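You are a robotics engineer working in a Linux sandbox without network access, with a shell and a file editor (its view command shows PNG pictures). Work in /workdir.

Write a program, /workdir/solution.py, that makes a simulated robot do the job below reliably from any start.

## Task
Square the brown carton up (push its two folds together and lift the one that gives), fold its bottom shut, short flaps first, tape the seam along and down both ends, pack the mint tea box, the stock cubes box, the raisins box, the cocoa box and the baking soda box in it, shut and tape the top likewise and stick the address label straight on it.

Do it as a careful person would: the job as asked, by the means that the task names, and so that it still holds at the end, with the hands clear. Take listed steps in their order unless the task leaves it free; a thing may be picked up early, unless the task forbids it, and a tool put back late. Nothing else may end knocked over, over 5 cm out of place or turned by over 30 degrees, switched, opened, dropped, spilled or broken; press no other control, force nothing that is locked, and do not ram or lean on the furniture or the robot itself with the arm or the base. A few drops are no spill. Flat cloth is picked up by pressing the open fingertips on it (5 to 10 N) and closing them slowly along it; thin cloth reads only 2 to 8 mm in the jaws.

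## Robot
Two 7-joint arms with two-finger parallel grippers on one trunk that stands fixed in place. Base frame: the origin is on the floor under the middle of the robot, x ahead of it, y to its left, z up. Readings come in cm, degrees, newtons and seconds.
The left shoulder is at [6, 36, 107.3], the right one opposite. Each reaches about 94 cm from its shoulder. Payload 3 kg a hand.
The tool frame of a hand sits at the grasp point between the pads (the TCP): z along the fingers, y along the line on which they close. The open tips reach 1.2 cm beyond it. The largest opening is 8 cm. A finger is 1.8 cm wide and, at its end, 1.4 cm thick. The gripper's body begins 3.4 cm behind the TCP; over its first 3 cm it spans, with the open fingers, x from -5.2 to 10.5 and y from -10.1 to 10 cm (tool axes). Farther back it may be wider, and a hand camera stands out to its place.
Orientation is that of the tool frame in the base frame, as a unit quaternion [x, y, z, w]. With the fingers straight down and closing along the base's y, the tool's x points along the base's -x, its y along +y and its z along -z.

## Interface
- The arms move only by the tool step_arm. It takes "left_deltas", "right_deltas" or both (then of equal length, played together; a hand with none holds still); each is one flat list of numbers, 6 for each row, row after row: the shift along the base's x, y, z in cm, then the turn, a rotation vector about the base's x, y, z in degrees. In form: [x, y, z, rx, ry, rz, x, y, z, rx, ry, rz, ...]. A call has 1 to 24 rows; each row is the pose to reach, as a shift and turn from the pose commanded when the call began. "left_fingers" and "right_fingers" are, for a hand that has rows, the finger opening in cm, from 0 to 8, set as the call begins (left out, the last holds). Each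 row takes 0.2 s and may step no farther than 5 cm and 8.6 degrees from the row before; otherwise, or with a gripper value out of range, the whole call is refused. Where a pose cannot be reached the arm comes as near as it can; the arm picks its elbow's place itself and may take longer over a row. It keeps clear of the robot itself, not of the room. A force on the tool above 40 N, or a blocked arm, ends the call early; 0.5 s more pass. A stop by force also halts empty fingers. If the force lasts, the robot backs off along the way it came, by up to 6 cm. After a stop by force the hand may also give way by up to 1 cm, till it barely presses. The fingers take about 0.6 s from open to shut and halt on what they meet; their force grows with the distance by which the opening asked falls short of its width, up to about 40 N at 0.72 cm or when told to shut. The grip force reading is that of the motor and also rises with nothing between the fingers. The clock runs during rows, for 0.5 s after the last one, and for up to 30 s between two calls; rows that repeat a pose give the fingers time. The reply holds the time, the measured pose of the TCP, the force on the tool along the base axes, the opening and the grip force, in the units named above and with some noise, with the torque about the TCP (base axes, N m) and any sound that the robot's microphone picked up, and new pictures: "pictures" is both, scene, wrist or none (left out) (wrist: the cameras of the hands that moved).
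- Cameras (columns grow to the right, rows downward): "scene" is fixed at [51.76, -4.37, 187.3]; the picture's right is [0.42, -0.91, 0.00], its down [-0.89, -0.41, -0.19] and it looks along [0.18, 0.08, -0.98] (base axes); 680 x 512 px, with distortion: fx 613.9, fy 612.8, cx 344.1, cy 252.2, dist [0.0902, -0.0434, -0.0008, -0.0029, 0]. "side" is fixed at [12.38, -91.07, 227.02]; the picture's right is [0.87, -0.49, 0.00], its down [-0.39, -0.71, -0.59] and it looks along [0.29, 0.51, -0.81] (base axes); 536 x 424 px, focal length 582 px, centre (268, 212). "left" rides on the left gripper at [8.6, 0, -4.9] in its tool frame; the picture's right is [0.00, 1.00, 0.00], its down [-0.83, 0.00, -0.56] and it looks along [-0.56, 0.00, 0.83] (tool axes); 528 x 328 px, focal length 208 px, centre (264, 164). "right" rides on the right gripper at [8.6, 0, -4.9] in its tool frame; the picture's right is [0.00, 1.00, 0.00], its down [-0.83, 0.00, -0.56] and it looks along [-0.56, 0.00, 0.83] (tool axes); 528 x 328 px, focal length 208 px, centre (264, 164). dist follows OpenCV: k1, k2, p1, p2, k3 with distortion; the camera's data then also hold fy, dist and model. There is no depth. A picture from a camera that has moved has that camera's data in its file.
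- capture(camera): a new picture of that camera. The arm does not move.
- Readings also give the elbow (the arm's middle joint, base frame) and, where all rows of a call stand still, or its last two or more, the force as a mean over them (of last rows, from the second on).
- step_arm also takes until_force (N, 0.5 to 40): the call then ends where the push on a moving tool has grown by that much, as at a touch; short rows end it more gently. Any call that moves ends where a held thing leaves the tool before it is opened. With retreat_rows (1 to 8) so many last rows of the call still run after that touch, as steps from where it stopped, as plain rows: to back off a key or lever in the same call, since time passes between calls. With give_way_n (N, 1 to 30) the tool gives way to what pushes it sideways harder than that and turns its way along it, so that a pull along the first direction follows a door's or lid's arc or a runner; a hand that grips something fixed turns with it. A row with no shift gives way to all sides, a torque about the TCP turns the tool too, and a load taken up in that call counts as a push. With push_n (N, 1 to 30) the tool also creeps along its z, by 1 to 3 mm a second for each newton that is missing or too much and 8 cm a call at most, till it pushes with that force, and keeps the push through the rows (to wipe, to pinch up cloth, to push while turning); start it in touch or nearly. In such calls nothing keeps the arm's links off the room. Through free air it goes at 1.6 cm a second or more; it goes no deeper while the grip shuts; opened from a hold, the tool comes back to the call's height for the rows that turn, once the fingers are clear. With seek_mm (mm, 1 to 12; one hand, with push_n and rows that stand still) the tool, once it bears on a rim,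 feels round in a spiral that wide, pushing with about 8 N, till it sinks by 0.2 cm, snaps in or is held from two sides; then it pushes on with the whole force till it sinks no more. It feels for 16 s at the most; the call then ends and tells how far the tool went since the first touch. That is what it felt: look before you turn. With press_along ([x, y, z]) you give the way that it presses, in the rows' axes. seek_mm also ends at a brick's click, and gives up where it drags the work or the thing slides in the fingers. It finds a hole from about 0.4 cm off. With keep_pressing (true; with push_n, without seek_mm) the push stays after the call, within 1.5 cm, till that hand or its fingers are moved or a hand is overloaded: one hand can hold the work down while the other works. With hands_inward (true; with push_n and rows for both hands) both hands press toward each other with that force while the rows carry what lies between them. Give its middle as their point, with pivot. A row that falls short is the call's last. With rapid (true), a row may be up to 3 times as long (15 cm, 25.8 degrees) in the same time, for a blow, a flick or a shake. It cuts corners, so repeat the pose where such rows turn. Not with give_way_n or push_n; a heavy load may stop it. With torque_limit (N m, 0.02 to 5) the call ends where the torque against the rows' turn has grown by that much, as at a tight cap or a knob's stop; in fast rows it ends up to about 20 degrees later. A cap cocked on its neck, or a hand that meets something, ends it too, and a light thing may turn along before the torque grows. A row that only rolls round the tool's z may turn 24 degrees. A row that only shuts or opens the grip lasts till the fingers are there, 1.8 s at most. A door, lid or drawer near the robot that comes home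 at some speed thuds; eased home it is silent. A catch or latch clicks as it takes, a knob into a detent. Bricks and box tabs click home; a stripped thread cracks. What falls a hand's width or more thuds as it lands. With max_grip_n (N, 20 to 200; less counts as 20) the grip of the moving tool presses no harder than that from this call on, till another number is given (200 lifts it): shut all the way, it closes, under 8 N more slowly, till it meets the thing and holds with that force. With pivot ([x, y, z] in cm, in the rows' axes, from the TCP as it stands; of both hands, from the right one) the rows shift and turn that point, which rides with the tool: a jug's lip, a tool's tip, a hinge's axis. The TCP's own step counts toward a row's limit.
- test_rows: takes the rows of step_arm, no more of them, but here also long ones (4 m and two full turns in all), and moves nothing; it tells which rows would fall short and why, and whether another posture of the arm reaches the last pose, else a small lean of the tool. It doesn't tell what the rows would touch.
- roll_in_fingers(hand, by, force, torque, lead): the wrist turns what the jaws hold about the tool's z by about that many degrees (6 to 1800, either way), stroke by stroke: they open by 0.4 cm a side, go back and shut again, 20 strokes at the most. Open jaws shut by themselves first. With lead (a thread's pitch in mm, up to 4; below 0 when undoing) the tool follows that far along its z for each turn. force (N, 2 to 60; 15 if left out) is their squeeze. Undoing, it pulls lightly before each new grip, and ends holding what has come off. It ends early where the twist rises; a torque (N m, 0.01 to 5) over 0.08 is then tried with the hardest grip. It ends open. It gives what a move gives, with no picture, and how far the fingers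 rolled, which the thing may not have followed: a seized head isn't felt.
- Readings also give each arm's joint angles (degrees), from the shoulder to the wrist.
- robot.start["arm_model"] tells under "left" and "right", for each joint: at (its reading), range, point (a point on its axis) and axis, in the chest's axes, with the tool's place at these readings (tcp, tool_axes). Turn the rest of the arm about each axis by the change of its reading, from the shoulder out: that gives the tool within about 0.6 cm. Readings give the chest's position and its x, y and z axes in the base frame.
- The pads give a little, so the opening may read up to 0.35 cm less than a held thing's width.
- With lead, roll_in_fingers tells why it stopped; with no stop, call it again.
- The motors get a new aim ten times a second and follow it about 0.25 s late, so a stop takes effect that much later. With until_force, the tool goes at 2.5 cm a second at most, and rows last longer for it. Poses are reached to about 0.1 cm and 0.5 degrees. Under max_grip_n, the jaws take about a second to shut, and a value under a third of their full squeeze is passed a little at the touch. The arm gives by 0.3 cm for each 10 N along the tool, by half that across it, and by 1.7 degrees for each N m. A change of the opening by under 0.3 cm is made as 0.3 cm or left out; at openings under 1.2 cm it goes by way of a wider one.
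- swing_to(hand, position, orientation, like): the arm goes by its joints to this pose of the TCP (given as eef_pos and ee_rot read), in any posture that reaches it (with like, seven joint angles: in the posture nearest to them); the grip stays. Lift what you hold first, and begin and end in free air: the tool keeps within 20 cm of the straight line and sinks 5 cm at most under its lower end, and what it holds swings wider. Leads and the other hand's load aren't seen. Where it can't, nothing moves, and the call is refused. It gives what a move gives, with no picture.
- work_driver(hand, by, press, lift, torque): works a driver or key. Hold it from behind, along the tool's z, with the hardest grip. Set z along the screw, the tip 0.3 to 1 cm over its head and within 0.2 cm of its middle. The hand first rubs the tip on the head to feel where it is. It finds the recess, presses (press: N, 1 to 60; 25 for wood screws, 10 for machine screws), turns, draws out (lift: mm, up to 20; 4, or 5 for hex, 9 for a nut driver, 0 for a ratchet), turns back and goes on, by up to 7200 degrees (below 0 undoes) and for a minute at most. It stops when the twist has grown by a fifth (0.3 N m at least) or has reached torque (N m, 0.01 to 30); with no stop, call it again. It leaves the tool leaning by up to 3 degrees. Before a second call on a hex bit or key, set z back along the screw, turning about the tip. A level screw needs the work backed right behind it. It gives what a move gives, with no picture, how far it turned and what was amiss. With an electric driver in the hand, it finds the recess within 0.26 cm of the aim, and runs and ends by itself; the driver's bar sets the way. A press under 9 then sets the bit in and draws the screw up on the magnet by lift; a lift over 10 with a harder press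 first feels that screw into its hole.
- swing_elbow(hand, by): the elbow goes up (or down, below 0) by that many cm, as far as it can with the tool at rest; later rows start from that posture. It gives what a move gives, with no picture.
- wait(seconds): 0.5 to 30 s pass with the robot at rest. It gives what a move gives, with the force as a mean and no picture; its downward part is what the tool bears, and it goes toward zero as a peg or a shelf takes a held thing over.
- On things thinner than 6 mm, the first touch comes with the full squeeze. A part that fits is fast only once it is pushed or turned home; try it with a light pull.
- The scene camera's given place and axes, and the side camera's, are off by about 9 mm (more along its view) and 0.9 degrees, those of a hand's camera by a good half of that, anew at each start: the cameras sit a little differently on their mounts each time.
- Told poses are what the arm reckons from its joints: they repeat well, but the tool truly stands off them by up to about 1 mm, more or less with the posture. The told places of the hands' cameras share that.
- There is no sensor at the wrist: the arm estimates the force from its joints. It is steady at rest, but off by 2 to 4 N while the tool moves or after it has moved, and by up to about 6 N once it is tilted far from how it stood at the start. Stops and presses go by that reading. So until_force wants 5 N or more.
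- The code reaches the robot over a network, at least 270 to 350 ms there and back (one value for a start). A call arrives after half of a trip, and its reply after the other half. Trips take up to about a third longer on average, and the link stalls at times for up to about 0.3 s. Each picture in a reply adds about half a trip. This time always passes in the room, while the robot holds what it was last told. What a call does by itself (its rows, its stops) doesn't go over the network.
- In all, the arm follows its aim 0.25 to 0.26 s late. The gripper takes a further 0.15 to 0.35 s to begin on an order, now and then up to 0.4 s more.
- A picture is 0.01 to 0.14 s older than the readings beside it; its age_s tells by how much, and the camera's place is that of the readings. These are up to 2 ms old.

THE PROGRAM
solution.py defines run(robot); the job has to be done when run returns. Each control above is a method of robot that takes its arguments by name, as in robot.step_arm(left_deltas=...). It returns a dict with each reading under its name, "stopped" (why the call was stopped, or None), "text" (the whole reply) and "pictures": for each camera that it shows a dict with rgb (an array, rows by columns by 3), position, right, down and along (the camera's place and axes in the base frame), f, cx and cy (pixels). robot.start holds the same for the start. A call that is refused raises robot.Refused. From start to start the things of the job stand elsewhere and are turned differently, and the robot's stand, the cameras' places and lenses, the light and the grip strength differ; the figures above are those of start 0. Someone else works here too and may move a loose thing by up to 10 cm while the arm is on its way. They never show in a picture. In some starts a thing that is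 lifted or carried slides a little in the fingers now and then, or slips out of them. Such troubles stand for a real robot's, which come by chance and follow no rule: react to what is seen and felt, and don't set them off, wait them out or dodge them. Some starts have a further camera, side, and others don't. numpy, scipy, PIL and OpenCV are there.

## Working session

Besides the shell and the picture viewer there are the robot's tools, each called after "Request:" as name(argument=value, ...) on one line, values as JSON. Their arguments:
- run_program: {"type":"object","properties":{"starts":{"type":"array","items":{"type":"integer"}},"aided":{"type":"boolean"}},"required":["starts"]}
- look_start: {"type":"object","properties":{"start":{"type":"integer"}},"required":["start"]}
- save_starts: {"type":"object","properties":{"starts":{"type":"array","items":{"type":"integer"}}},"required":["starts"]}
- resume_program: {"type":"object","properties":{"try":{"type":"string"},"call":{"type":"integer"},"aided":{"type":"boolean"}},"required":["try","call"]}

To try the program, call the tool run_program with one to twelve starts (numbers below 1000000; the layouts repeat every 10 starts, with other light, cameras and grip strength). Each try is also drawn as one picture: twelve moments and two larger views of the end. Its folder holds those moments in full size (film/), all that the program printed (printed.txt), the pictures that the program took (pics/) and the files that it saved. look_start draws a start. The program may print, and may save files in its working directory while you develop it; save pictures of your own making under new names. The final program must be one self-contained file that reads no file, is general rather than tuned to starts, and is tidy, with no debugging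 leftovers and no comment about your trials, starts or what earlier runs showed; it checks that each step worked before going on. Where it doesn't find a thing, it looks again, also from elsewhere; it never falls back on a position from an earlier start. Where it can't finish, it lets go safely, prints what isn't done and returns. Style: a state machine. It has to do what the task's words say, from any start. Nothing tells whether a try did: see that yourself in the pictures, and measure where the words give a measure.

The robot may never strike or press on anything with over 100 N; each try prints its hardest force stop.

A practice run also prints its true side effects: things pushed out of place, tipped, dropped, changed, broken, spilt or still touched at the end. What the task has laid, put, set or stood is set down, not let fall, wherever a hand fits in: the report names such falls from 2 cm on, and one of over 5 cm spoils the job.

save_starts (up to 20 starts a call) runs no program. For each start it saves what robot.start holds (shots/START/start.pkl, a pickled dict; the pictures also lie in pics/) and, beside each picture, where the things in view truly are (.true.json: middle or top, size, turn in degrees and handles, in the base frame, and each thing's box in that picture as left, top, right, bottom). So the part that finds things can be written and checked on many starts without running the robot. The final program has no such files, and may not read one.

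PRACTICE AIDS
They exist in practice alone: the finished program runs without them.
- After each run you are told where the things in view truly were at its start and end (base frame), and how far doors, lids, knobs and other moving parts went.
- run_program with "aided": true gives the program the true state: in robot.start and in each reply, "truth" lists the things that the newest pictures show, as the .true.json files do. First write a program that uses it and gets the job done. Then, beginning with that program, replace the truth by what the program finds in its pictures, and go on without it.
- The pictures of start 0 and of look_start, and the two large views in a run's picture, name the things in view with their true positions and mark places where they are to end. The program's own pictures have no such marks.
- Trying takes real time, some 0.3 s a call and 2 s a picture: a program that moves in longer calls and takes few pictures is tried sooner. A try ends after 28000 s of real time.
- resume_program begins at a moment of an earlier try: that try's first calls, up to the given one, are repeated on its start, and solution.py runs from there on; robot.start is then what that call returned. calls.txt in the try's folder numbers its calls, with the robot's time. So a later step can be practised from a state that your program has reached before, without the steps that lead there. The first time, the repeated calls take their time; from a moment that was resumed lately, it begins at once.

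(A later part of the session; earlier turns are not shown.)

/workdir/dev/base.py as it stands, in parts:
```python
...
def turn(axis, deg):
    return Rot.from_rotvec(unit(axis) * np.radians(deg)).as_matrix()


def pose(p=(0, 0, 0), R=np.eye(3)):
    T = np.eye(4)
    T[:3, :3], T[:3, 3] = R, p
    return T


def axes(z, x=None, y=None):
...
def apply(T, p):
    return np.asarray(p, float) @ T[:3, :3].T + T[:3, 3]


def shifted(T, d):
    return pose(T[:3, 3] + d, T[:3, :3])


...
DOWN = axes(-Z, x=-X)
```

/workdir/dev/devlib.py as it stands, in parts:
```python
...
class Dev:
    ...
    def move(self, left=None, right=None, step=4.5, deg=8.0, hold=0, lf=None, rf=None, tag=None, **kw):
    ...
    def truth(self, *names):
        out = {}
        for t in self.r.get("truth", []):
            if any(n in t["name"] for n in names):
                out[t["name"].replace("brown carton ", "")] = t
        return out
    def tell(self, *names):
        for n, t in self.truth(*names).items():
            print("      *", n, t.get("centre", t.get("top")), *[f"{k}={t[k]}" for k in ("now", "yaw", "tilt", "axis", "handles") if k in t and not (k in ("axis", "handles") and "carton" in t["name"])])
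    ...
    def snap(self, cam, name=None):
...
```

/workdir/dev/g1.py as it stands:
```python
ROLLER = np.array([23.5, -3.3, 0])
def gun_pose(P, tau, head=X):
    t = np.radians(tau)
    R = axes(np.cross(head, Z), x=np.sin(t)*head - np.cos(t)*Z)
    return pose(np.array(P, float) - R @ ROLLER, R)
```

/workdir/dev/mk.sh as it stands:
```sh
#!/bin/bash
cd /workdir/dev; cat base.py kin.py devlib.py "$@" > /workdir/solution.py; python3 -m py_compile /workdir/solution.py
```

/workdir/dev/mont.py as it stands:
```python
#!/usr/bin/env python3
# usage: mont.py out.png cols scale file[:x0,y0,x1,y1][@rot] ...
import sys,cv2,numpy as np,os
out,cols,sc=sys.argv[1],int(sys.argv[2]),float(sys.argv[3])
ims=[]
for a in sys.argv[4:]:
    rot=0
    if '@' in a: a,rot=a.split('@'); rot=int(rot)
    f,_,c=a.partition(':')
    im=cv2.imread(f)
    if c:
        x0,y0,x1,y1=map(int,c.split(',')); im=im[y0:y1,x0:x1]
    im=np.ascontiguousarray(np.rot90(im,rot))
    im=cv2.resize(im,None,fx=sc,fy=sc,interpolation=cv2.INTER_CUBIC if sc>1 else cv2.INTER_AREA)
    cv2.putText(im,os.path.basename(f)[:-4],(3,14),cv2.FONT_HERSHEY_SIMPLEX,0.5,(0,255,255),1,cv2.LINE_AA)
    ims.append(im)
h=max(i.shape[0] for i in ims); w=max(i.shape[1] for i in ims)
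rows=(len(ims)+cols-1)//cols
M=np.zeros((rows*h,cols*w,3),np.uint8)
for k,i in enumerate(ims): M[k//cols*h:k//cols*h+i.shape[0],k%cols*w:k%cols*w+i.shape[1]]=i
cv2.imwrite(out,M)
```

Request:
run_program(starts=[1], aided=true)

```text
start 1: the program ran to its end; ended at 32 s after 17 calls; force stops 0; side effects: lp gun is still touched; picture: runs/012_start1/film.png
truly, at the start (base frame, cm): brown carton middle [71.0, 15.5, 74.2], turned -90.0 degrees; mint tea box middle [83.2, 30.3, 76.0], turned 168.0 degrees; brown carton inside top [66.5, 15.5, 81.8], turned -90.0 degrees; stock cubes box middle [59.7, 45.1, 75.3], turned 111.0 degrees; raisins box middle [69.4, 36.4, 75.6], turned 167.0 degrees; cocoa box middle [82.6, 39.1, 76.0], turned 175.0 degrees; baking soda box middle [89.3, 21.3, 75.5], turned -49.0 degrees; address label middle [74.1, -33.5, 81.5], turned -95.0 degrees; brown carton back bottom flap middle [62.1, 0.5, 75.1], turned to 0.0 degrees (shut 90.0, open 0.0); green tape gun middle [70.5, -17.2, 76.9], turned -7.0 degrees; brown carton left bottom flap middle [62.5, 19.0, 74.8], turned to 0.0 degrees (shut 90.0, open 0.0); brown carton back wall middle [71.0, 0.5, 75.1], turned to 178.0 degrees (shut 90.0, open 0.0); brown carton front bottom flap middle [62.1, 15.5, 74.2], turned to 0.0 degrees (shut 90.0, open 0.0); brown carton left wall middle [71.0, 19.0, 74.8], turned to 2.0 degrees (shut 90.0, open 0.0); label feeder middle [76.7, -33.7, 77.7], turned -95.0 degrees; brown carton back top flap middle [79.9, 0.5, 75.1], turned to 0.0 degrees (shut 90.0, open 0.0)
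truly, at the end (base frame, cm): brown carton middle [71.0, 15.5, 74.2], turned -90.0 degrees; mint tea box middle [83.2, 30.3, 76.0], turned 168.0 degrees; brown carton inside top [66.5, 15.5, 81.8], turned -90.0 degrees; stock cubes box middle [59.7, 45.1, 75.3], turned 111.0 degrees; raisins box middle [69.4, 36.4, 75.6], turned 167.0 degrees; cocoa box middle [82.6, 39.1, 76.0], turned 175.0 degrees; baking soda box middle [89.3, 21.3, 75.5], turned -49.0 degrees; address label middle [74.1, -33.5, 81.5], turned -95.0 degrees; brown carton left wall middle [71.0, 19.0, 74.8], turned to 2.0 degrees (shut 90.0, open 0.0); brown carton front top flap middle [79.9, 15.5, 74.2], turned to 0.0 degrees (shut 90.0, open 0.0); brown carton left top flap middle [79.5, 19.0, 74.8], turned to 0.0 degrees (shut 90.0, open 0.0); green tape gun middle [61.3, 3.6, 91.0], turned 40.0 degrees; brown carton front bottom flap middle [62.1, 15.5, 74.2], turned to 0.0 degrees (shut 90.0, open 0.0); brown carton left bottom flap middle [62.5, 19.0, 74.8], turned to 0.0 degrees (shut 90.0, open 0.0); brown carton back wall middle [71.0, 0.5, 75.1], turned to 178.0 degrees (shut 90.0, open 0.0); brown carton back top flap middle [79.9, 0.5, 75.1], turned to 0.0 degrees (shut 90.0, open 0.0)
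truly, parts that move: brown carton back bottom flap turns from 90 (shut) to 0 (open) degrees: 0 at the start, 0 to 0 on the way, 0 at the end; brown carton left bottom flap turns from 90 (shut) to 0 (open) degrees: 0 at the start, 0 to 0 on the way, 0 at the end; brown carton back wall turns from 90 (shut) to 0 (open) degrees: 178 at the start, 178 to 178 on the way, 178 at the end; brown carton front bottom flap turns from 90 (shut) to 0 (open) degrees: 0 at the start, 0 to 0 on the way, 0 at the end; brown carton left wall turns from 90 (shut) to 0 (open) degrees: 2 at the start, 2 to 2 on the way, 2 at the end; brown carton back top flap turns from 90 (shut) to 0 (open) degrees: 0 at the start, 0 to 0 on the way, 0 at the end; brown carton left top flap turns from 90 (shut) to 0 (open) degrees: 0 at the start, 0 to 0 on the way, 0 at the end; brown carton front top flap turns from 90 (shut) to 0 (open) degrees: 0 at the start, 0 to 0 on the way, 0 at the end
[over] #1 t=2.3 | r p=[ 62.47 -17.92  81.61] e=0.04,0.1 F=[-0.9 -0.4 -1.3] o=5.0
[at] #2 t=3.7 | r p=[ 62.53 -17.88  76.64] e=0.06,0.1 F=[ 0.  -0.2 -0.4] o=5.0
[grip] #3 t=6.0 | r p=[ 62.5  -17.93  76.57] e=0.06,0.3 F=[ 0.  -0.7 -0.6] o=2.21
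[lift] #4 t=9.9 | r p=[ 62.5  -17.89 101.54] e=0.06,0.4 F=[-1.1 -0.1 -5.8] o=2.21
[over] #5 t=14.9 | l p=[72.01 17.   86.04] e=0.04,0.2 F=[ 0.4  2.4 -1.5] o=8.0 | r p=[ 67.81   0.3  103.68] e=0.09,0.3 F=[-1.5  1.6  1.5] o=2.21
[-0.86, 0.36, -0.46]
      * green tape gun [72.9, 4.7, 99.5] yaw=51.0 tilt=118 handles=[[67.1, -0.8, 104.6]]
[near] #8 t=18.6 | r p=[67.86  0.23 97.64] e=0.43,2.5 F=[-2.6 -1.7  9.4] o=2.21
[-0.07, -0.51, -0.7]
[touch] #9 t=21.1 | r p=[68.01  0.03 96.03] e=1.83,4.0 F=[-0.9  1.1  3.4] o=2.27
    stopped in row 8 (right hand): the force on the tool changed by as much as was asked; the commanded pose now lies on the row's lin
[-0.08, -0.28, -0.69]
      * green tape gun [73.8, 4.3, 92.5] yaw=46.0 tilt=118 handles=[[67.2, -1.1, 96.8]]
z 76.88379181940537
[press] #11 t=23.2 | r p=[67.81  0.26 96.24] e=0.14,1.3 F=[2.  0.6 6.5] o=2.35
[-0.02, -0.6, -0.66]
[x75] #12 t=25.3 | r p=[64.51  0.35 95.75] e=0.44,1.1 F=[-0.4  1.8 -1.6] o=2.27
[-0.47, 0.4, -0.28]
      * green tape gun [69.9, 3.9, 90.8] yaw=46.0 tilt=113 handles=[[64.1, -0.5, 96.9]]
[x71] #14 t=28.2 | r p=[60.69  0.35 96.04] e=0.11,1.1 F=[-0.7  0.9  0.8] o=2.23
[-0.68, 0.2, -0.28]
      * green tape gun [66.2, 3.6, 91.0] yaw=41.0 tilt=111 handles=[[60.0, -0.5, 97.0]]
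[x66] #16 t=31.6 | r p=[55.69  0.4  96.01] e=0.16,1.2 F=[ 0.   2.2 -1.4] o=2.18
[-0.31, 0.56, -0.26]
      * green tape gun [61.3, 3.6, 91.0] yaw=40.0 tilt=110 handles=[[55.0, -0.4, 97.0]]
['brown carton', 'mint tea box', 'brown carton inside', 'stock cubes box', 'raisins box', 'cocoa box', 'baking soda box', 'address label', 'brown carton left wall', 'brown carton front top flap', 'brown carton left top flap', 'green tape gun', 'brown carton front bottom flap', 'brown carton left bottom flap', 'brown carton back wall', 'brown carton back top flap']
```

```bash
cd /workdir && python3 dev/mont.py v/a.png 3 1.2 runs/012_start1/pics/*_left.png
```

```text
(no output)
```

View /workdir/v/a.png

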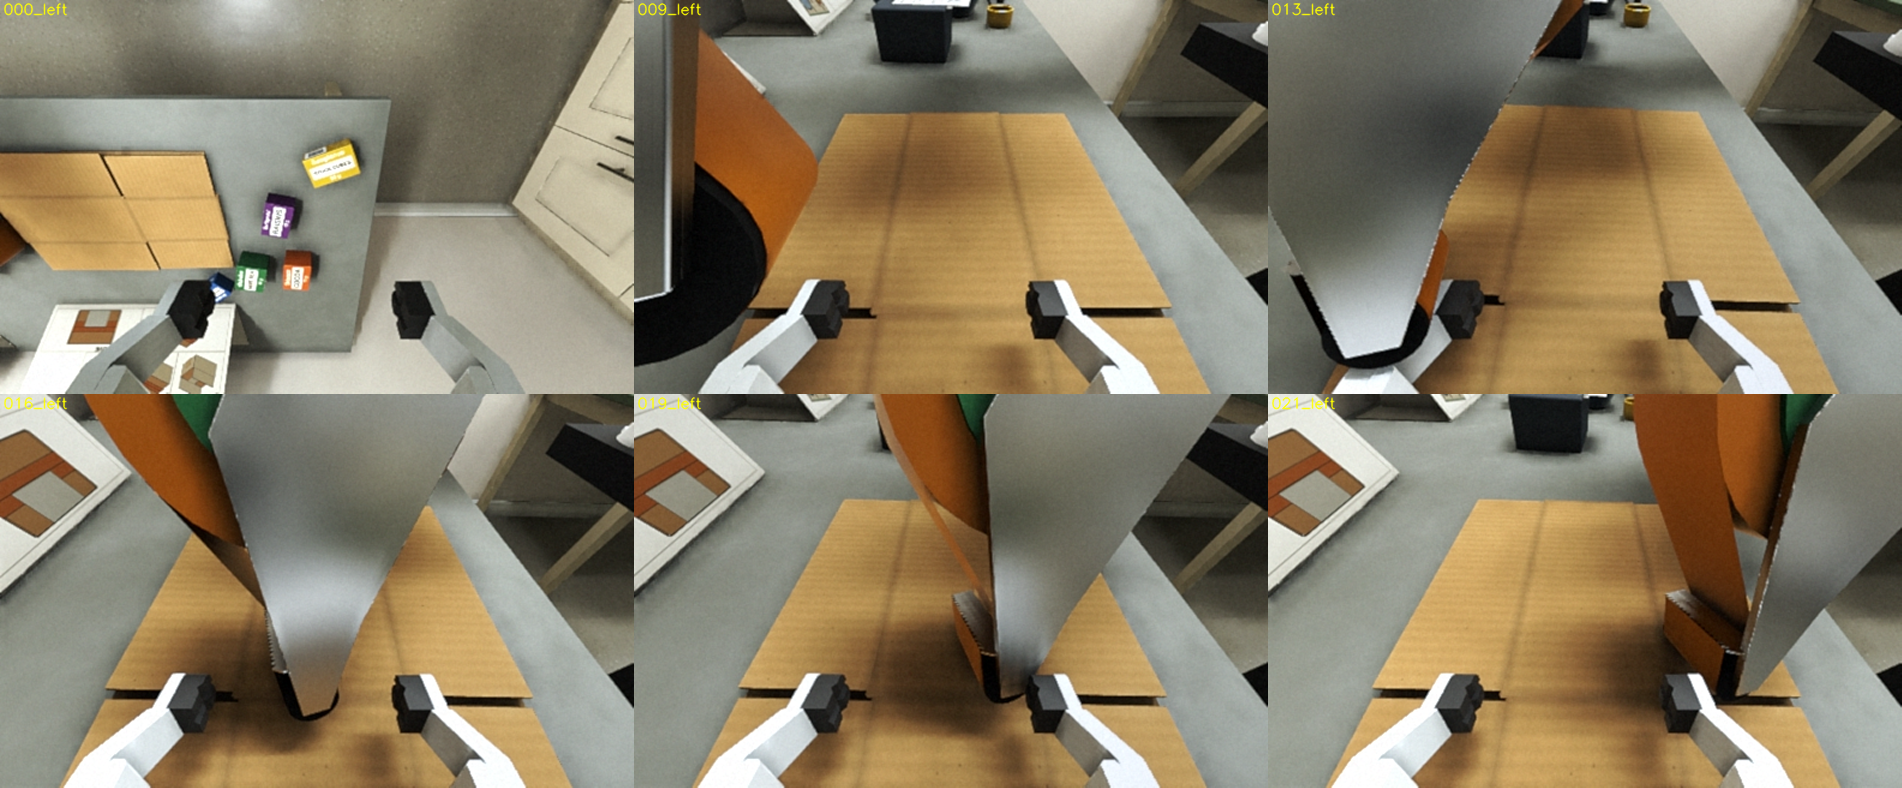

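```bash
cd /workdir && cut -c1-200 runs/003_start0/printed.txt | head -40; cut -c1-200 runs/002_start3/printed.txt | head -30; ls runs/003_start0/pics runs/002_start3/pics
```

```text
[over] t=2.7 stopped=None
    l p=[ 43.44  29.15 102.46] err=(0.02,0.0) F=[ 0.2 -0.1 -0.6] o=7.99 g=0.0 q=[  5 -26   5 153   3  54   8]
    r p=[ 72.37 -23.71  81.63] err=(0.08,0.2) F=[ 0.8 -0.8 -0.4] o=5.0 g=0.1 q=[13 41 -3 97  3 42 13]
[at] t=4.9 stopped=None
    l p=[ 43.46  29.15 102.46] err=(0.01,0.0) F=[ 0.4 -0.1 -0.4] o=7.99 g=0.0 q=[  5 -26   5 153   3  54   8]
    r p=[ 72.38 -23.73  76.59] err=(0.09,0.2) F=[-0.3 -0.8  1.4] o=5.0 g=0.0 q=[13 47 -3 95  3 38 13]
[grip] t=7.3 stopped=None
    l p=[ 43.46  29.14 102.46] err=(0.00,0.0) F=[ 0.4 -0.2 -0.4] o=7.99 g=0.1 q=[  5 -26   5 152   3  54   8]
    r p=[ 72.3  -23.69  76.61] err=(0.02,0.2) F=[-0.5 -1.5  1.9] o=2.18 g=39.8 q=[13 47 -3 95  3 38 13]
[lift] t=9.4 stopped=None
    l p=[ 43.47  29.14 102.45] err=(0.01,0.0) F=[ 0.8  0.1 -0.5] o=7.99 g=0.1 q=[  5 -26   5 153   3  54   8]
    r p=[ 72.29 -23.71  79.56] err=(0.04,0.4) F=[-0.4 -1.2 -3.3] o=2.18 g=39.7 q=[13 44 -3 96  3 40 13]
[-0.23, 0.24, -0.23]
      * green tape gun [80.2, -22.4, 79.8] yaw=-4.0 tilt=0 handles=[[70.8, -23.5, 79.9]]
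[lift] t=13.7 stopped=None
    l p=[ 43.47  29.14 102.45] err=(0.01,0.0) F=[ 0.6  0.3 -0.5] o=7.99 g=0.1 q=[  5 -26   5 153   3  54   8]
    r p=[ 72.28 -23.68 101.58] err=(0.04,0.4) F=[ 0.3 -1.3 -3.5] o=2.18 g=39.7 q=[13 25 -3 92  2 63 14]
[-0.16, 0.32, -0.11]
      * green tape gun [80.2, -22.4, 101.8] yaw=-4.0 tilt=0 handles=[[70.8, -23.5, 101.9]]
[show] t=19.0 stopped=None
    l p=[ 49.96  35.02 115.01] err=(0.05,0.0) F=[ 0.4 -1.6 -1.8] o=7.99 g=0.0 q=[  1 -22   0 130   0  72   1]
    r p=[ 55.   -15.   104.99] err=(0.01,0.2) F=[ 0.1 -1.2 -4.3] o=2.18 g=39.8 q=[ 14  -1   9 123   0  58 -67]
      * green tape gun [53.2, -7.0, 105.2] yaw=90.0 tilt=0 handles=[[54.9, -16.4, 105.3]]
[look] t=21.8 stopped=None
    l p=[ 59.42   6.83 112.65] err=(0.07,0.3) F=[0.4 1.5 0.3] o=7.99 g=0.0 q=[14 14 13 91  7 82 22]
    r p=[ 55.04 -14.96 104.98] err=(0.06,0.2) F=[ 0.1 -1.  -3.4] o=2.18 g=39.8 q=[ 14  -1   9 123   0  58 -67]
      * green tape gun [53.3, -7.0, 105.2] yaw=90.0 tilt=0 handles=[[55.0, -16.4, 105.3]]
[look] t=24.4 stopped=None
    l p=[ 62.33   5.96 111.08] err=(0.05,0.3) F=[ 1.2  0.4 -0.6] o=7.99 g=0.1 q=[ 17  47  13  41   7 123  31]
    r p=[ 55.05 -15.02 104.94] err=(0.08,0.2) F=[ 0.2 -0.8 -4.1] o=2.18 g=40.1 q=[ 14  -1   9 123   0  58 -67]
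      * green tape gun [53.3, -7.0, 105.2] yaw=90.0 tilt=0 handles=[[55.0, -16.4, 105.3]]
[look] t=27.7 stopped=None
    l p=[ 55.12   8.31 110.91] err=(0.04,0.1) F=[ 2.3 -1.5  0. ] o=7.99 g=0.1 q=[ 17 -11  13 139  20  17  -6]
    r p=[ 55.02 -15.03 104.95] err=(0.06,0.2) F=[-0.5 -0.4 -4. ] o=2.18 g=39.8 q=[ 14  -1   9 123   0  58 -67]
      * green tape gun [53.3, -7.1, 105.2] yaw=90.0 tilt=0 handles=[[55.0, -16.4, 105.3]]
[look] t=30.9 stopped=None
    l p=[ 58.    10.24 111.17] err=(0.11,0.2) F=[-0.5 -1.6  0.4] o=7.99 g=0.0 q=[ 25  -1  -7 119  42  57 -94]
    r p=[ 55.02 -15.03 104.96] err=(0.05,0.2) F=[-0.4 -1.1 -4.1] o=2.18 g=40.2 q=[ 14  -1   9 123   0  58 -67]
      * green tape gun [53.3, -7.1, 105.2] yaw=90.0 tilt=0 handles=[[55.0, -16.4, 105.3]]
[{'name': 'brown carton', 'centre': [71.0, 20.5, 74.2], 'size': [22.0, 10.1, 0.4], 'yaw': -90.0, 'tilt': 0, 'foot_top_z': [74.0, 74.3]}, {'name': 'mint tea box', 'centre': [57.7, 35.3, 76.0], 'size': 
[gun top] t=2.6 stopped=None
    l p=[ 45.39  42.83 105.36] err=(2.23,0.0) F=[-0.8 -0.2  0. ] o=8.0 g=0.1 q=[ -3 -25  -7 147  -3  58  -7]
    r p=[ 73.18 -12.04  92.09] err=(9.69,9.2) F=[-0.3  1.7  0.5] o=8.0 g=0.1 q=[ 17  72   2  23   6 109  19]
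    right hand out of reach, approached as far as the arm can: row 7 (row 7: the arm is stretched; short by 1.7 cm and 2.0 degrees)
    left joints allow a turn about the tool's z of: [250.0, -180.0]
    right joints allow a turn about the tool's z of: [100.0, -230.0]
dict_keys(['stopped', 'text', 'taken', 'truth', 'pictures'])
taken
[gun top near] t=4.1 stopped=None
    l p=[ 45.39  42.82 105.36] err=(2.24,0.0) F=[-1.2 -0.2 -0.3] o=8.0 g=0.1 q=[ -3 -25  -7 147  -3  58  -7]
    r p=[ 73.22 -12.06  92.08] err=(17.54,9.2) F=[-0.5  1.2  1.2] o=8.0 g=0.0 q=[ 17  70   2  26   6 108  18]
    right hand out of reach, approached as far as the arm can: row 1 (row 1: the arm is stretched; short by 4.2 cm and 0.0 degrees)
    right joints allow a turn about the tool's z of: [100.0, -230.0]
[gun oblique] t=6.8 stopped=None
    l p=[ 45.38  42.82 105.35] err=(2.24,0.0) F=[-1.  -0.2  0.8] o=8.0 g=0.0 q=[ -3 -25  -7 147  -3  58  -7]
    r p=[ 68.45 -11.88  94.99] err=(17.62,9.2) F=[-0.3  1.6 -1.2] o=8.0 g=0.0 q=[ 25  31  -2  93 -10  62  34]
    right joints allow a turn about the tool's z of: [90.0, -260.0]
[gun behind] t=10.0 stopped=None
    l p=[ 45.38  42.81 105.36] err=(2.25,0.0) F=[-1.1  0.6  0.5] o=8.0 g=0.1 q=[ -3 -25  -7 147  -3  58  -7]
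    r p=[ 46.81 -10.    95.96] err=(17.61,9.5) F=[-1.4  2.2  1.2] o=8.0 g=0.1 q=[ 28  -4   5 144  -9  32  41]
    right joints allow a turn about the tool's z of: [80.0, -250.0]
[feeder] t=12.8 stopped=None
    l p=[ 45.35  42.83 105.37] err=(2.23,0.0) F=[-1.5  1.2 -0.8] o=8.0 g=0.1 q=[ -3 -25  -7 147  -3  58  -7]
    r p=[ 50.07 -24.06  99.59] err=(17.60,9.2) F=[-0.6  1.1  1.3] o=8.0 g=0.0 q=[ 21   0  -8 127   5  71  11]
    right joints allow a turn about the tool's z of: [100.0, -220.0]
[feeder front] t=17.6 stopped=None
    l p=[ 45.39  42.86 105.34] err=(2.20,0.0) F=[-0.4  1.1  0.9] o=8.0 g=0.0 q=[ -3 -25  -7 147  -3  58  -7]
    r p=[ 32.86 -24.11  88.05] err=(17.58,9.3) F=[-0.1  0.   1.8] o=8.0 g=0.1 q=[-28 -55  80 173  80  48 -22]
    right joints allow a turn about the tool's z of: [140.0, -190.0]
runs/002_start3/pics:
000_left.json
000_left.png
000_right.json
000_right.png
000_scene.json
000_scene.png
000_side.json
000_side.png
002_right.json
002_right.png
004_right.json
004_right.png
007_right.json
007_right.png
009_right.json
009_right.png
012_right.json
012_right.png
014_right.json
014_right.png
019_left.json
019_left.png
020_scene.json
020_scene.png
021_side.json
021_side.png
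023_left.json
023_left.png

runs/003_start0/pics:
000_left.json
000_left.png
000_right.json
000_right.png
000_scene.json
000_scene.png
000_side.json
000_side.png
002_right.json
002_right.png
007_right.json
007_right.png
010_right.json
010_right.png
013_right.json
013_right.png
015_left.json
015_left.png
018_left.json
018_left.png
020_left.json
020_left.png
023_left.json
023_left.png
024_scene.json
024_scene.png
025_side.json
025_side.png
```

View /workdir/runs/012_start1/film.png

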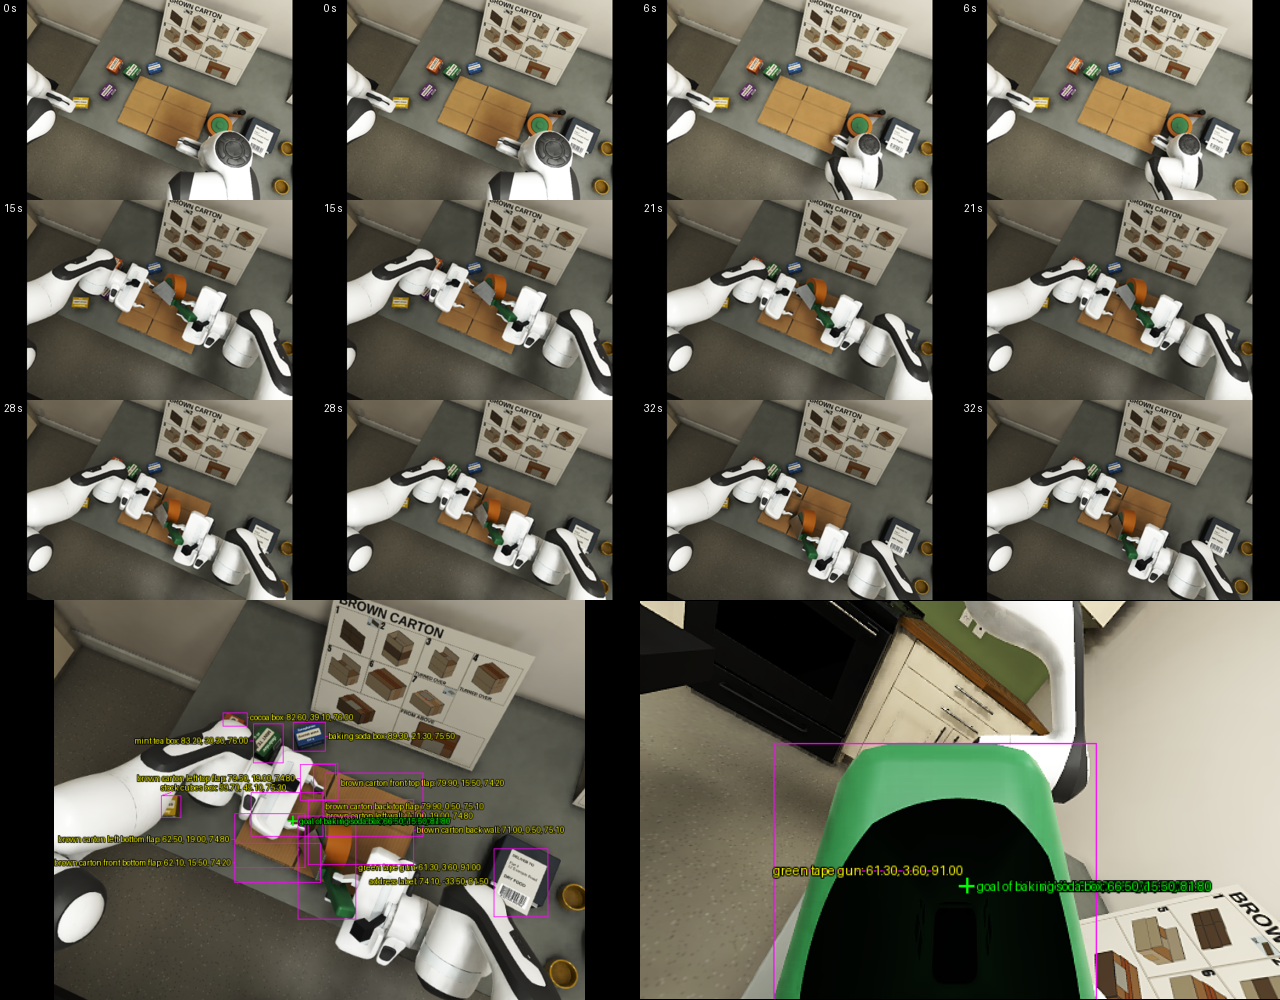

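```bash
cd /workdir/dev && cat > e7.py <<'E'
def run(robot):
    d = Dev(robot)
    g = d.truth("gun")["green tape gun"]
    Gun = pose(g["handles"][0], turn(Z, g["yaw"]))
    G = Gun @ pose([4.8, 0, -0.2], DOWN)
    TinG = np.linalg.inv(Gun) @ G
    tool = lambda P, tau: gun_pose(P, tau) @ TinG
    d.move(right=[shifted(G, Z * 15), shifted(G, Z * 5)], rf=4, tag="over")
    d.move(right=G, step=2, tag="at")
    d.move(rf=0, hold=4, tag="grip"); print(d.r["right_finger_force"])
    d.move(right=shifted(G, Z * 20), step=2, hold=1, tag="lift"); print(d.r["right_moment"])
    d.snap("right"); d.tell("gun")
    LR = turn(X, 15) @ axes(-Y, x=Z)
    d.move(right=tool((78, 0, 84), 36), left=pose([72, 17, 86], LR), step=3, deg=6, hold=2, tag="over"); print(d.r["right_moment"])
    d.move(left=pose([72, 13, 80], LR))
    d.snap("right"); d.tell("gun", "tape")
    d.move(right=tool((78, 0, 77.5), 36), hold=2, step=2, tag="near"); print(d.r["right_moment"])
    d.move(right=tool((78, 0, 74.5), 36), step=0.3, until_force=6, tag="touch"); print(d.r["right_moment"])
    d.snap("left"); d.tell("gun", "tape")
    z = apply(d.cmd["right"] @ np.linalg.inv(TinG), ROLLER)[2]; print("z", z)
    d.move(right=tool((78, 0, z - 0.5), 36), hold=3, tag="press"); print(d.r["right_moment"])
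    for x in (75, 71, 66):
        d.move(right=tool((x, 0, z - 0.5), 36), step=0.5, tag=f"x{x}"); print(d.r["right_moment"])
        d.snap("left"); d.tell("gun", "tape")
E
./mk.sh g1.py e7.py
```

```text
(no output)
```

Request:
run_program(starts=[1], aided=true)

```text
start 1: the program ran to its end; ended at 32 s after 18 calls; force stops 0; side effects: lp gun is still touched; picture: runs/013_start1/film.png
truly, at the start (base frame, cm): brown carton middle [71.0, 15.5, 74.2], turned -90.0 degrees; mint tea box middle [83.2, 30.3, 76.0], turned 168.0 degrees; brown carton inside top [66.5, 15.5, 81.8], turned -90.0 degrees; stock cubes box middle [59.7, 45.1, 75.3], turned 111.0 degrees; raisins box middle [69.4, 36.4, 75.6], turned 167.0 degrees; cocoa box middle [82.6, 39.1, 76.0], turned 175.0 degrees; baking soda box middle [89.3, 21.3, 75.5], turned -49.0 degrees; address label middle [74.1, -33.5, 81.5], turned -95.0 degrees; brown carton back bottom flap middle [62.1, 0.5, 75.1], turned to 0.0 degrees (shut 90.0, open 0.0); green tape gun middle [70.5, -17.2, 76.9], turned -7.0 degrees; brown carton left bottom flap middle [62.5, 19.0, 74.8], turned to 0.0 degrees (shut 90.0, open 0.0); brown carton back wall middle [71.0, 0.5, 75.1], turned to 178.0 degrees (shut 90.0, open 0.0); brown carton front bottom flap middle [62.1, 15.5, 74.2], turned to 0.0 degrees (shut 90.0, open 0.0); brown carton left wall middle [71.0, 19.0, 74.8], turned to 2.0 degrees (shut 90.0, open 0.0); label feeder middle [76.7, -33.7, 77.7], turned -95.0 degrees; brown carton back top flap middle [79.9, 0.5, 75.1], turned to 0.0 degrees (shut 90.0, open 0.0)
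truly, at the end (base frame, cm): brown carton middle [71.0, 15.5, 74.6], turned -90.0 degrees; mint tea box middle [83.2, 30.3, 76.0], turned 168.0 degrees; brown carton inside top [66.5, 15.2, 82.2], turned -90.0 degrees; stock cubes box middle [59.7, 45.1, 75.3], turned 111.0 degrees; raisins box middle [69.4, 36.4, 75.6], turned 167.0 degrees; cocoa box middle [82.6, 39.1, 76.0], turned 175.0 degrees; baking soda box middle [89.3, 21.3, 75.5], turned -49.0 degrees; address label middle [74.1, -33.5, 81.5], turned -95.0 degrees; green tape gun middle [61.8, 0.1, 90.6], turned 2.0 degrees; brown carton left wall middle [71.0, 19.0, 75.3], turned to 2.0 degrees (shut 90.0, open 0.0); brown carton front top flap middle [79.9, 15.5, 74.6], turned to -0.0 degrees (shut 90.0, open 0.0); brown carton left top flap middle [79.5, 19.0, 75.3], turned to 0.0 degrees (shut 90.0, open 0.0); brown carton front bottom flap middle [62.1, 15.5, 74.6], turned to -0.0 degrees (shut 90.0, open 0.0); brown carton left bottom flap middle [62.5, 19.0, 75.3], turned to 0.0 degrees (shut 90.0, open 0.0); brown carton back wall middle [71.0, 0.5, 74.9], turned to 178.0 degrees (shut 90.0, open 0.0); brown carton back top flap middle [79.9, 0.5, 74.9], turned to 0.4 degrees (shut 90.0, open 0.0)
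truly, parts that move: brown carton back bottom flap turns from 90 (shut) to 0 (open) degrees: 0 at the start, 0 to 0 on the way, 0 at the end; brown carton left bottom flap turns from 90 (shut) to 0 (open) degrees: 0 at the start, 0 to 0 on the way, 0 at the end; brown carton back wall turns from 90 (shut) to 0 (open) degrees: 178 at the start, 178 to 178 on the way, 178 at the end; brown carton front bottom flap turns from 90 (shut) to 0 (open) degrees: 0 at the start, 0 to 0 on the way, -0 at the end; brown carton left wall turns from 90 (shut) to 0 (open) degrees: 2 at the start, 2 to 2 on the way, 2 at the end; brown carton back top flap turns from 90 (shut) to 0 (open) degrees: 0 at the start, 0 to 0.4 on the way, 0.4 at the end; brown carton left top flap turns from 90 (shut) to 0 (open) degrees: 0 at the start, 0 to 0 on the way, 0 at the end; brown carton front top flap turns from 90 (shut) to 0 (open) degrees: 0 at the start, 0 to 0 on the way, -0 at the end
[over] #1 t=2.3 | r p=[ 65.72 -18.31  81.7 ] e=0.05,0.3 F=[-0.8 -0.7 -1.7] o=3.99
[at] #2 t=3.7 | r p=[ 65.81 -18.29  76.7 ] e=0.05,0.3 F=[ 0.  -0.2 -0.5] o=3.99
[grip] #3 t=6.0 | r p=[ 65.8  -18.31  76.67] e=0.05,0.3 F=[-0.1  0.1 -0.8] o=2.21
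23.5
[lift] #4 t=9.1 | r p=[ 65.74 -18.3   96.66] e=0.05,0.5 F=[-0.5 -0.6 -4.4] o=2.18
[0.01, 0.36, 0.01]
      * green tape gun [70.4, -17.2, 96.8] yaw=-7.0 tilt=1 handles=[[60.9, -17.7, 96.9]]
[over] #6 t=14.8 | l p=[72.04 16.99 85.95] e=0.06,0.2 F=[ 0.7  2.9 -1.2] o=8.0 | r p=[ 69.71   0.18 101.03] e=0.05,0.0 F=[-1.3  2.5  0.9] o=2.18
[-0.42, 0.27, -0.35]
      * green tape gun [73.7, 0.0, 98.4] yaw=1.0 tilt=91 handles=[[66.8, -0.1, 105.0]]
[near] #9 t=18.6 | r p=[69.7   0.22 94.53] e=0.05,0.0 F=[-2.6  1.  -0.2] o=2.18
[-0.54, 0.31, -0.44]
[touch] #10 t=20.8 | r p=[69.68  0.2  93.24] e=1.67,0.5 F=[-3.1  2.2  2.2] o=2.18
    stopped in row 7 (right hand): the force on the tool changed by as much as was asked; the commanded pose now lies on the row's lin
[-0.34, 0.26, -0.44]
      * green tape gun [73.8, 0.1, 90.7] yaw=1.0 tilt=91 handles=[[66.8, 0.0, 97.1]]
z 76.25118986870808
[press] #12 t=22.9 | r p=[69.72  0.21 93.13] e=0.31,1.1 F=[-1.6  1.5  8.8] o=2.21
[-0.36, -0.46, -0.48]
[x75] #13 t=24.9 | r p=[66.77  0.18 93.1 ] e=0.30,1.1 F=[0.7 1.4 7.1] o=2.21
[-0.15, -0.44, -0.23]
      * green tape gun [70.9, 0.1, 90.6] yaw=2.0 tilt=91 handles=[[63.8, -0.1, 97.0]]
[x71] #15 t=27.8 | r p=[62.77  0.23 93.09] e=0.29,1.1 F=[-0.4  0.9  9.6] o=2.21
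[-0.39, -0.46, -0.35]
      * green tape gun [66.9, 0.1, 90.6] yaw=2.0 tilt=91 handles=[[59.8, -0.1, 96.9]]
[x66] #17 t=31.1 | r p=[57.74  0.23 93.09] e=0.28,1.1 F=[0.8 1.7 6.4] o=2.21
[-0.03, -0.54, -0.29]
      * green tape gun [61.8, 0.1, 90.6] yaw=2.0 tilt=91 handles=[[54.8, -0.1, 96.9]]
```

```bash
cd /workdir && python3 dev/mont.py v/a.png 3 1.2 runs/013_start1/pics/0[0-9][1-9]_*.png runs/013_start1/pics/0[1-9]0_*.png
```

```text
(no output)
```

View /workdir/v/a.png

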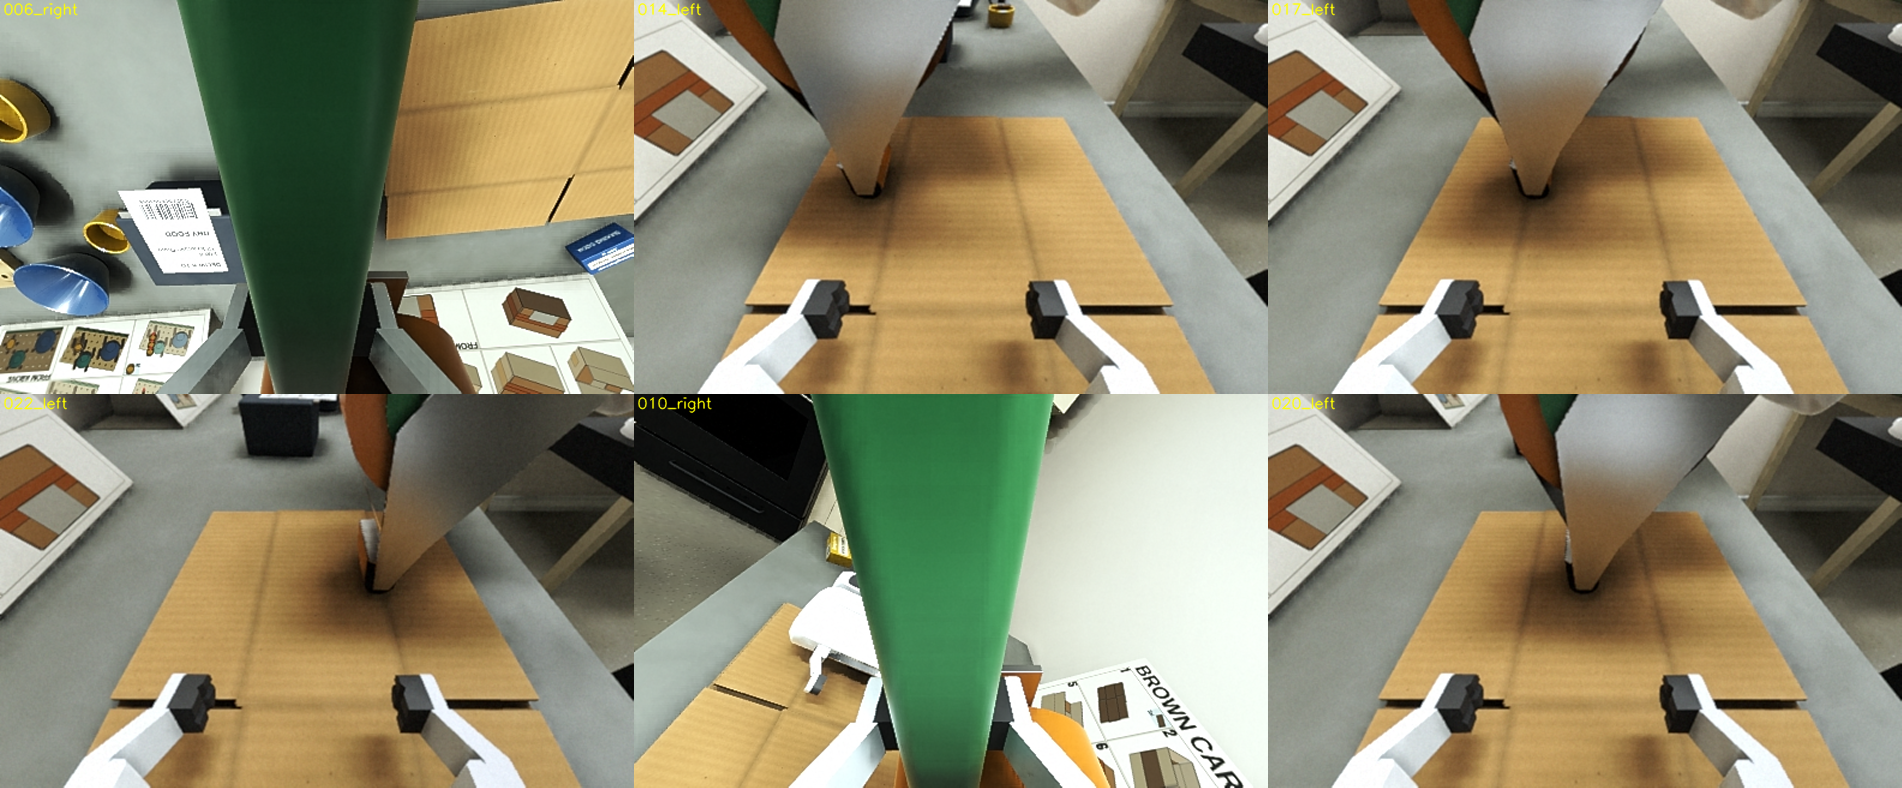

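```bash
cd /workdir && python3 dev/mont.py v/a.png 2 1.7 runs/003_start0/pics/015_left.png runs/003_start0/pics/018_left.png runs/003_start0/pics/020_left.png runs/003_start0/pics/023_left.png
```

```text
(no output)
```

View /workdir/v/a.png

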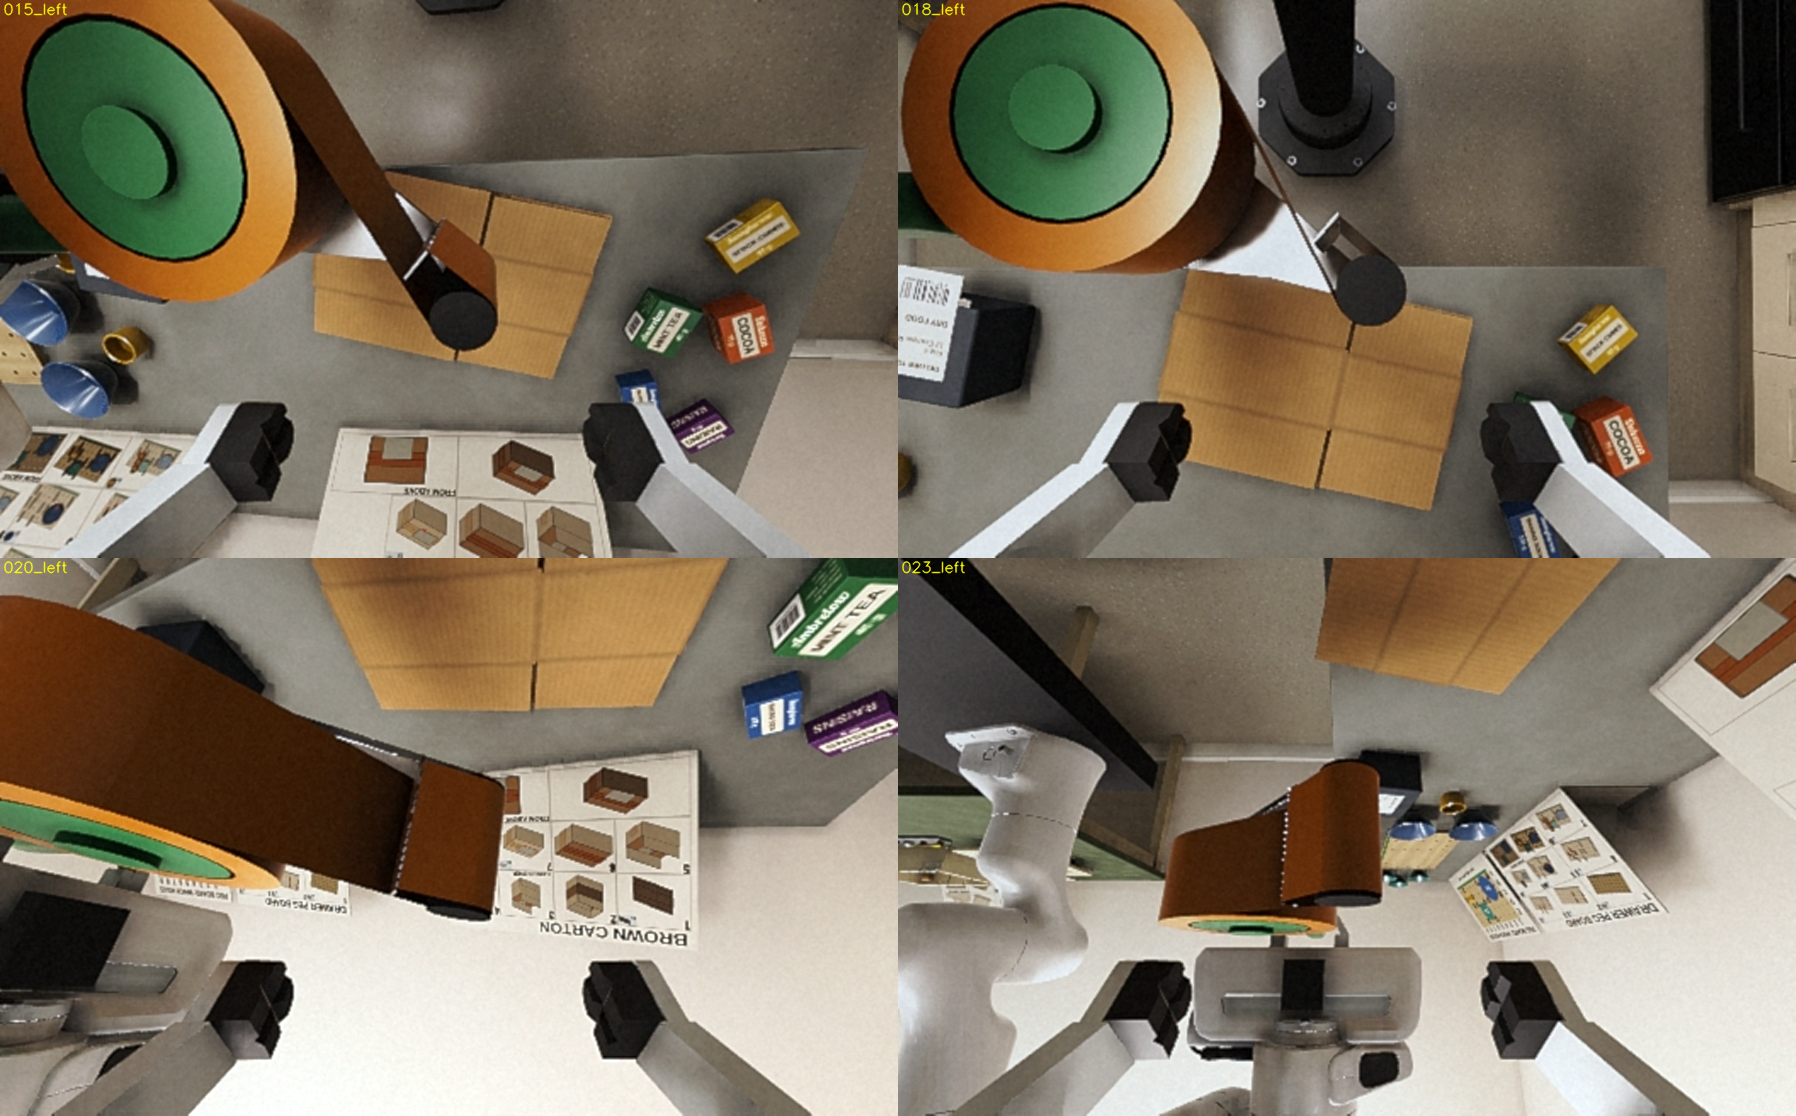

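```bash
cd /workdir && python3 - <<'E'
import json,glob
seen=set()
for f in sorted(glob.glob('shots/1/pics/*.true.json')):
    j=json.load(open(f))
    for t in (j if isinstance(j,list) else j['things']):
        if 'carton' in t['name'] or 'goal' in t['name']:
            if t['name'] not in seen: seen.add(t['name']); print(t)
import pickle
s=pickle.load(open('runs/011_start1/snap_00_side.pkl','rb'))
for t in s['truth']:
    if 'flap' in t['name'] or 'wall' in t['name']: print(t)
E
ls v pics; python3 dev/mont.py v/a.png 1 3.5 runs/002_start3/pics/007_right.png@2
```

```text
{'name': 'brown carton', 'centre': [71.0, 15.5, 74.2], 'size': [22.0, 10.1, 0.4], 'yaw': -90.0, 'tilt': 0, 'foot_top_z': [74.0, 74.3], 'box': [101, 161, 192, 200]}
{'name': 'brown carton inside', 'top': [66.5, 15.5, 81.8], 'size': [20.8, 13.8], 'yaw': -90.0}
{'name': 'brown carton back bottom flap', 'centre': [62.1, 0.5, 75.1], 'handles': [[59.1, -3.1, 75.1]], 'moves': 'turns', 'axis': [0.0, -1.0, 0.0], 'pivot': [65.9, 0.5, 75.1], 'now': 0.0, 'shut_open': [90.0, 0.0], 'box': [0, 127, 101, 164]}
{'name': 'brown carton left bottom flap', 'centre': [62.5, 19.0, 74.8], 'handles': [[59.5, 16.6, 74.9]], 'moves': 'turns', 'axis': [0.0, -1.0, 0.03], 'pivot': [66.3, 19.0, 74.8], 'now': 0.0, 'shut_open': [90.0, 0.0], 'box': [87, 129, 180, 166]}
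{'name': 'brown carton back wall', 'centre': [71.0, 0.5, 75.1], 'moves': 'turns', 'axis': [-1.0, 0.0, 0.0], 'pivot': [71.0, -10.5, 74.9], 'now': 178.0, 'shut_open': [90.0, 0.0], 'box': [0, 163, 123, 203]}
{'name': 'brown carton front bottom flap', 'centre': [62.1, 15.5, 74.2], 'handles': [[59.1, 19.1, 74.2]], 'moves': 'turns', 'axis': [0.0, 1.0, 0.0], 'pivot': [65.9, 15.5, 74.2], 'now': 0.0, 'shut_open': [90.0, 0.0], 'box': [50, 125, 180, 162]}
{'name': 'brown carton left wall', 'centre': [71.0, 19.0, 74.8], 'moves': 'turns', 'axis': [-1.0, 0.0, 0.0], 'pivot': [71.0, 11.5, 74.9], 'now': 2.0, 'shut_open': [90.0, 0.0], 'box': [104, 164, 191, 201]}
{'name': 'brown carton back top flap', 'centre': [79.9, 0.5, 75.1], 'handles': [[82.9, 0.5, 75.1]], 'moves': 'turns', 'axis': [0.0, 1.0, 0.0], 'pivot': [76.1, 0.5, 75.1], 'now': 0.0, 'shut_open': [90.0, 0.0], 'box': [25, 202, 133, 225]}
{'name': 'brown carton left wall', 'centre': [64.9, 26.3, 78.8], 'moves': 'turns', 'axis': [-1.0, 0.06, 0.0], 'pivot': [64.5, 20.0, 83.0], 'now': 35.1, 'shut_open': [90.0, 0.0]}
{'name': 'brown carton left bottom flap', 'centre': [56.4, 26.8, 78.8], 'handles': [[53.3, 25.0, 80.2]], 'moves': 'turns', 'axis': [-0.05, -0.82, 0.57], 'pivot': [60.2, 26.6, 78.8], 'now': 0.0, 'shut_open': [90.0, 0.0]}
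{'name': 'brown carton left top flap', 'centre': [73.3, 25.7, 78.8], 'handles': [[76.3, 25.5, 78.8]], 'moves': 'turns', 'axis': [0.05, 0.82, -0.57], 'pivot': [69.5, 26.0, 78.8], 'now': 0.0, 'shut_open': [90.0, 0.0]}
{'name': 'brown carton front bottom flap', 'centre': [55.7, 21.9, 74.2], 'handles': [[52.9, 25.6, 74.2]], 'moves': 'turns', 'axis': [0.06, 1.0, 0.0], 'pivot': [59.5, 21.6, 74.2], 'now': 0.0, 'shut_open': [90.0, 0.0]}
{'name': 'brown carton front top flap', 'centre': [73.4, 20.7, 74.2], 'handles': [[76.4, 20.6, 74.2]], 'moves': 'turns', 'axis': [-0.06, -1.0, 0.0], 'pivot': [69.6, 21.0, 74.2], 'now': 0.0, 'shut_open': [90.0, 0.0]}
{'name': 'brown carton back wall', 'centre': [63.8, 9.1, 83.2], 'moves': 'turns', 'axis': [-1.0, 0.06, 0.0], 'pivot': [63.1, -1.9, 83.0], 'now': 144.9, 'shut_open': [90.0, 0.0]}
{'name': 'brown carton back top flap', 'centre': [72.6, 8.5, 83.2], 'handles': [[75.6, 8.3, 83.2]], 'moves': 'turns', 'axis': [0.06, 1.0, 0.0], 'pivot': [68.8, 8.7, 83.2], 'now': 0.0, 'shut_open': [90.0, 0.0]}
pics:

v:
a.png
b.png
```

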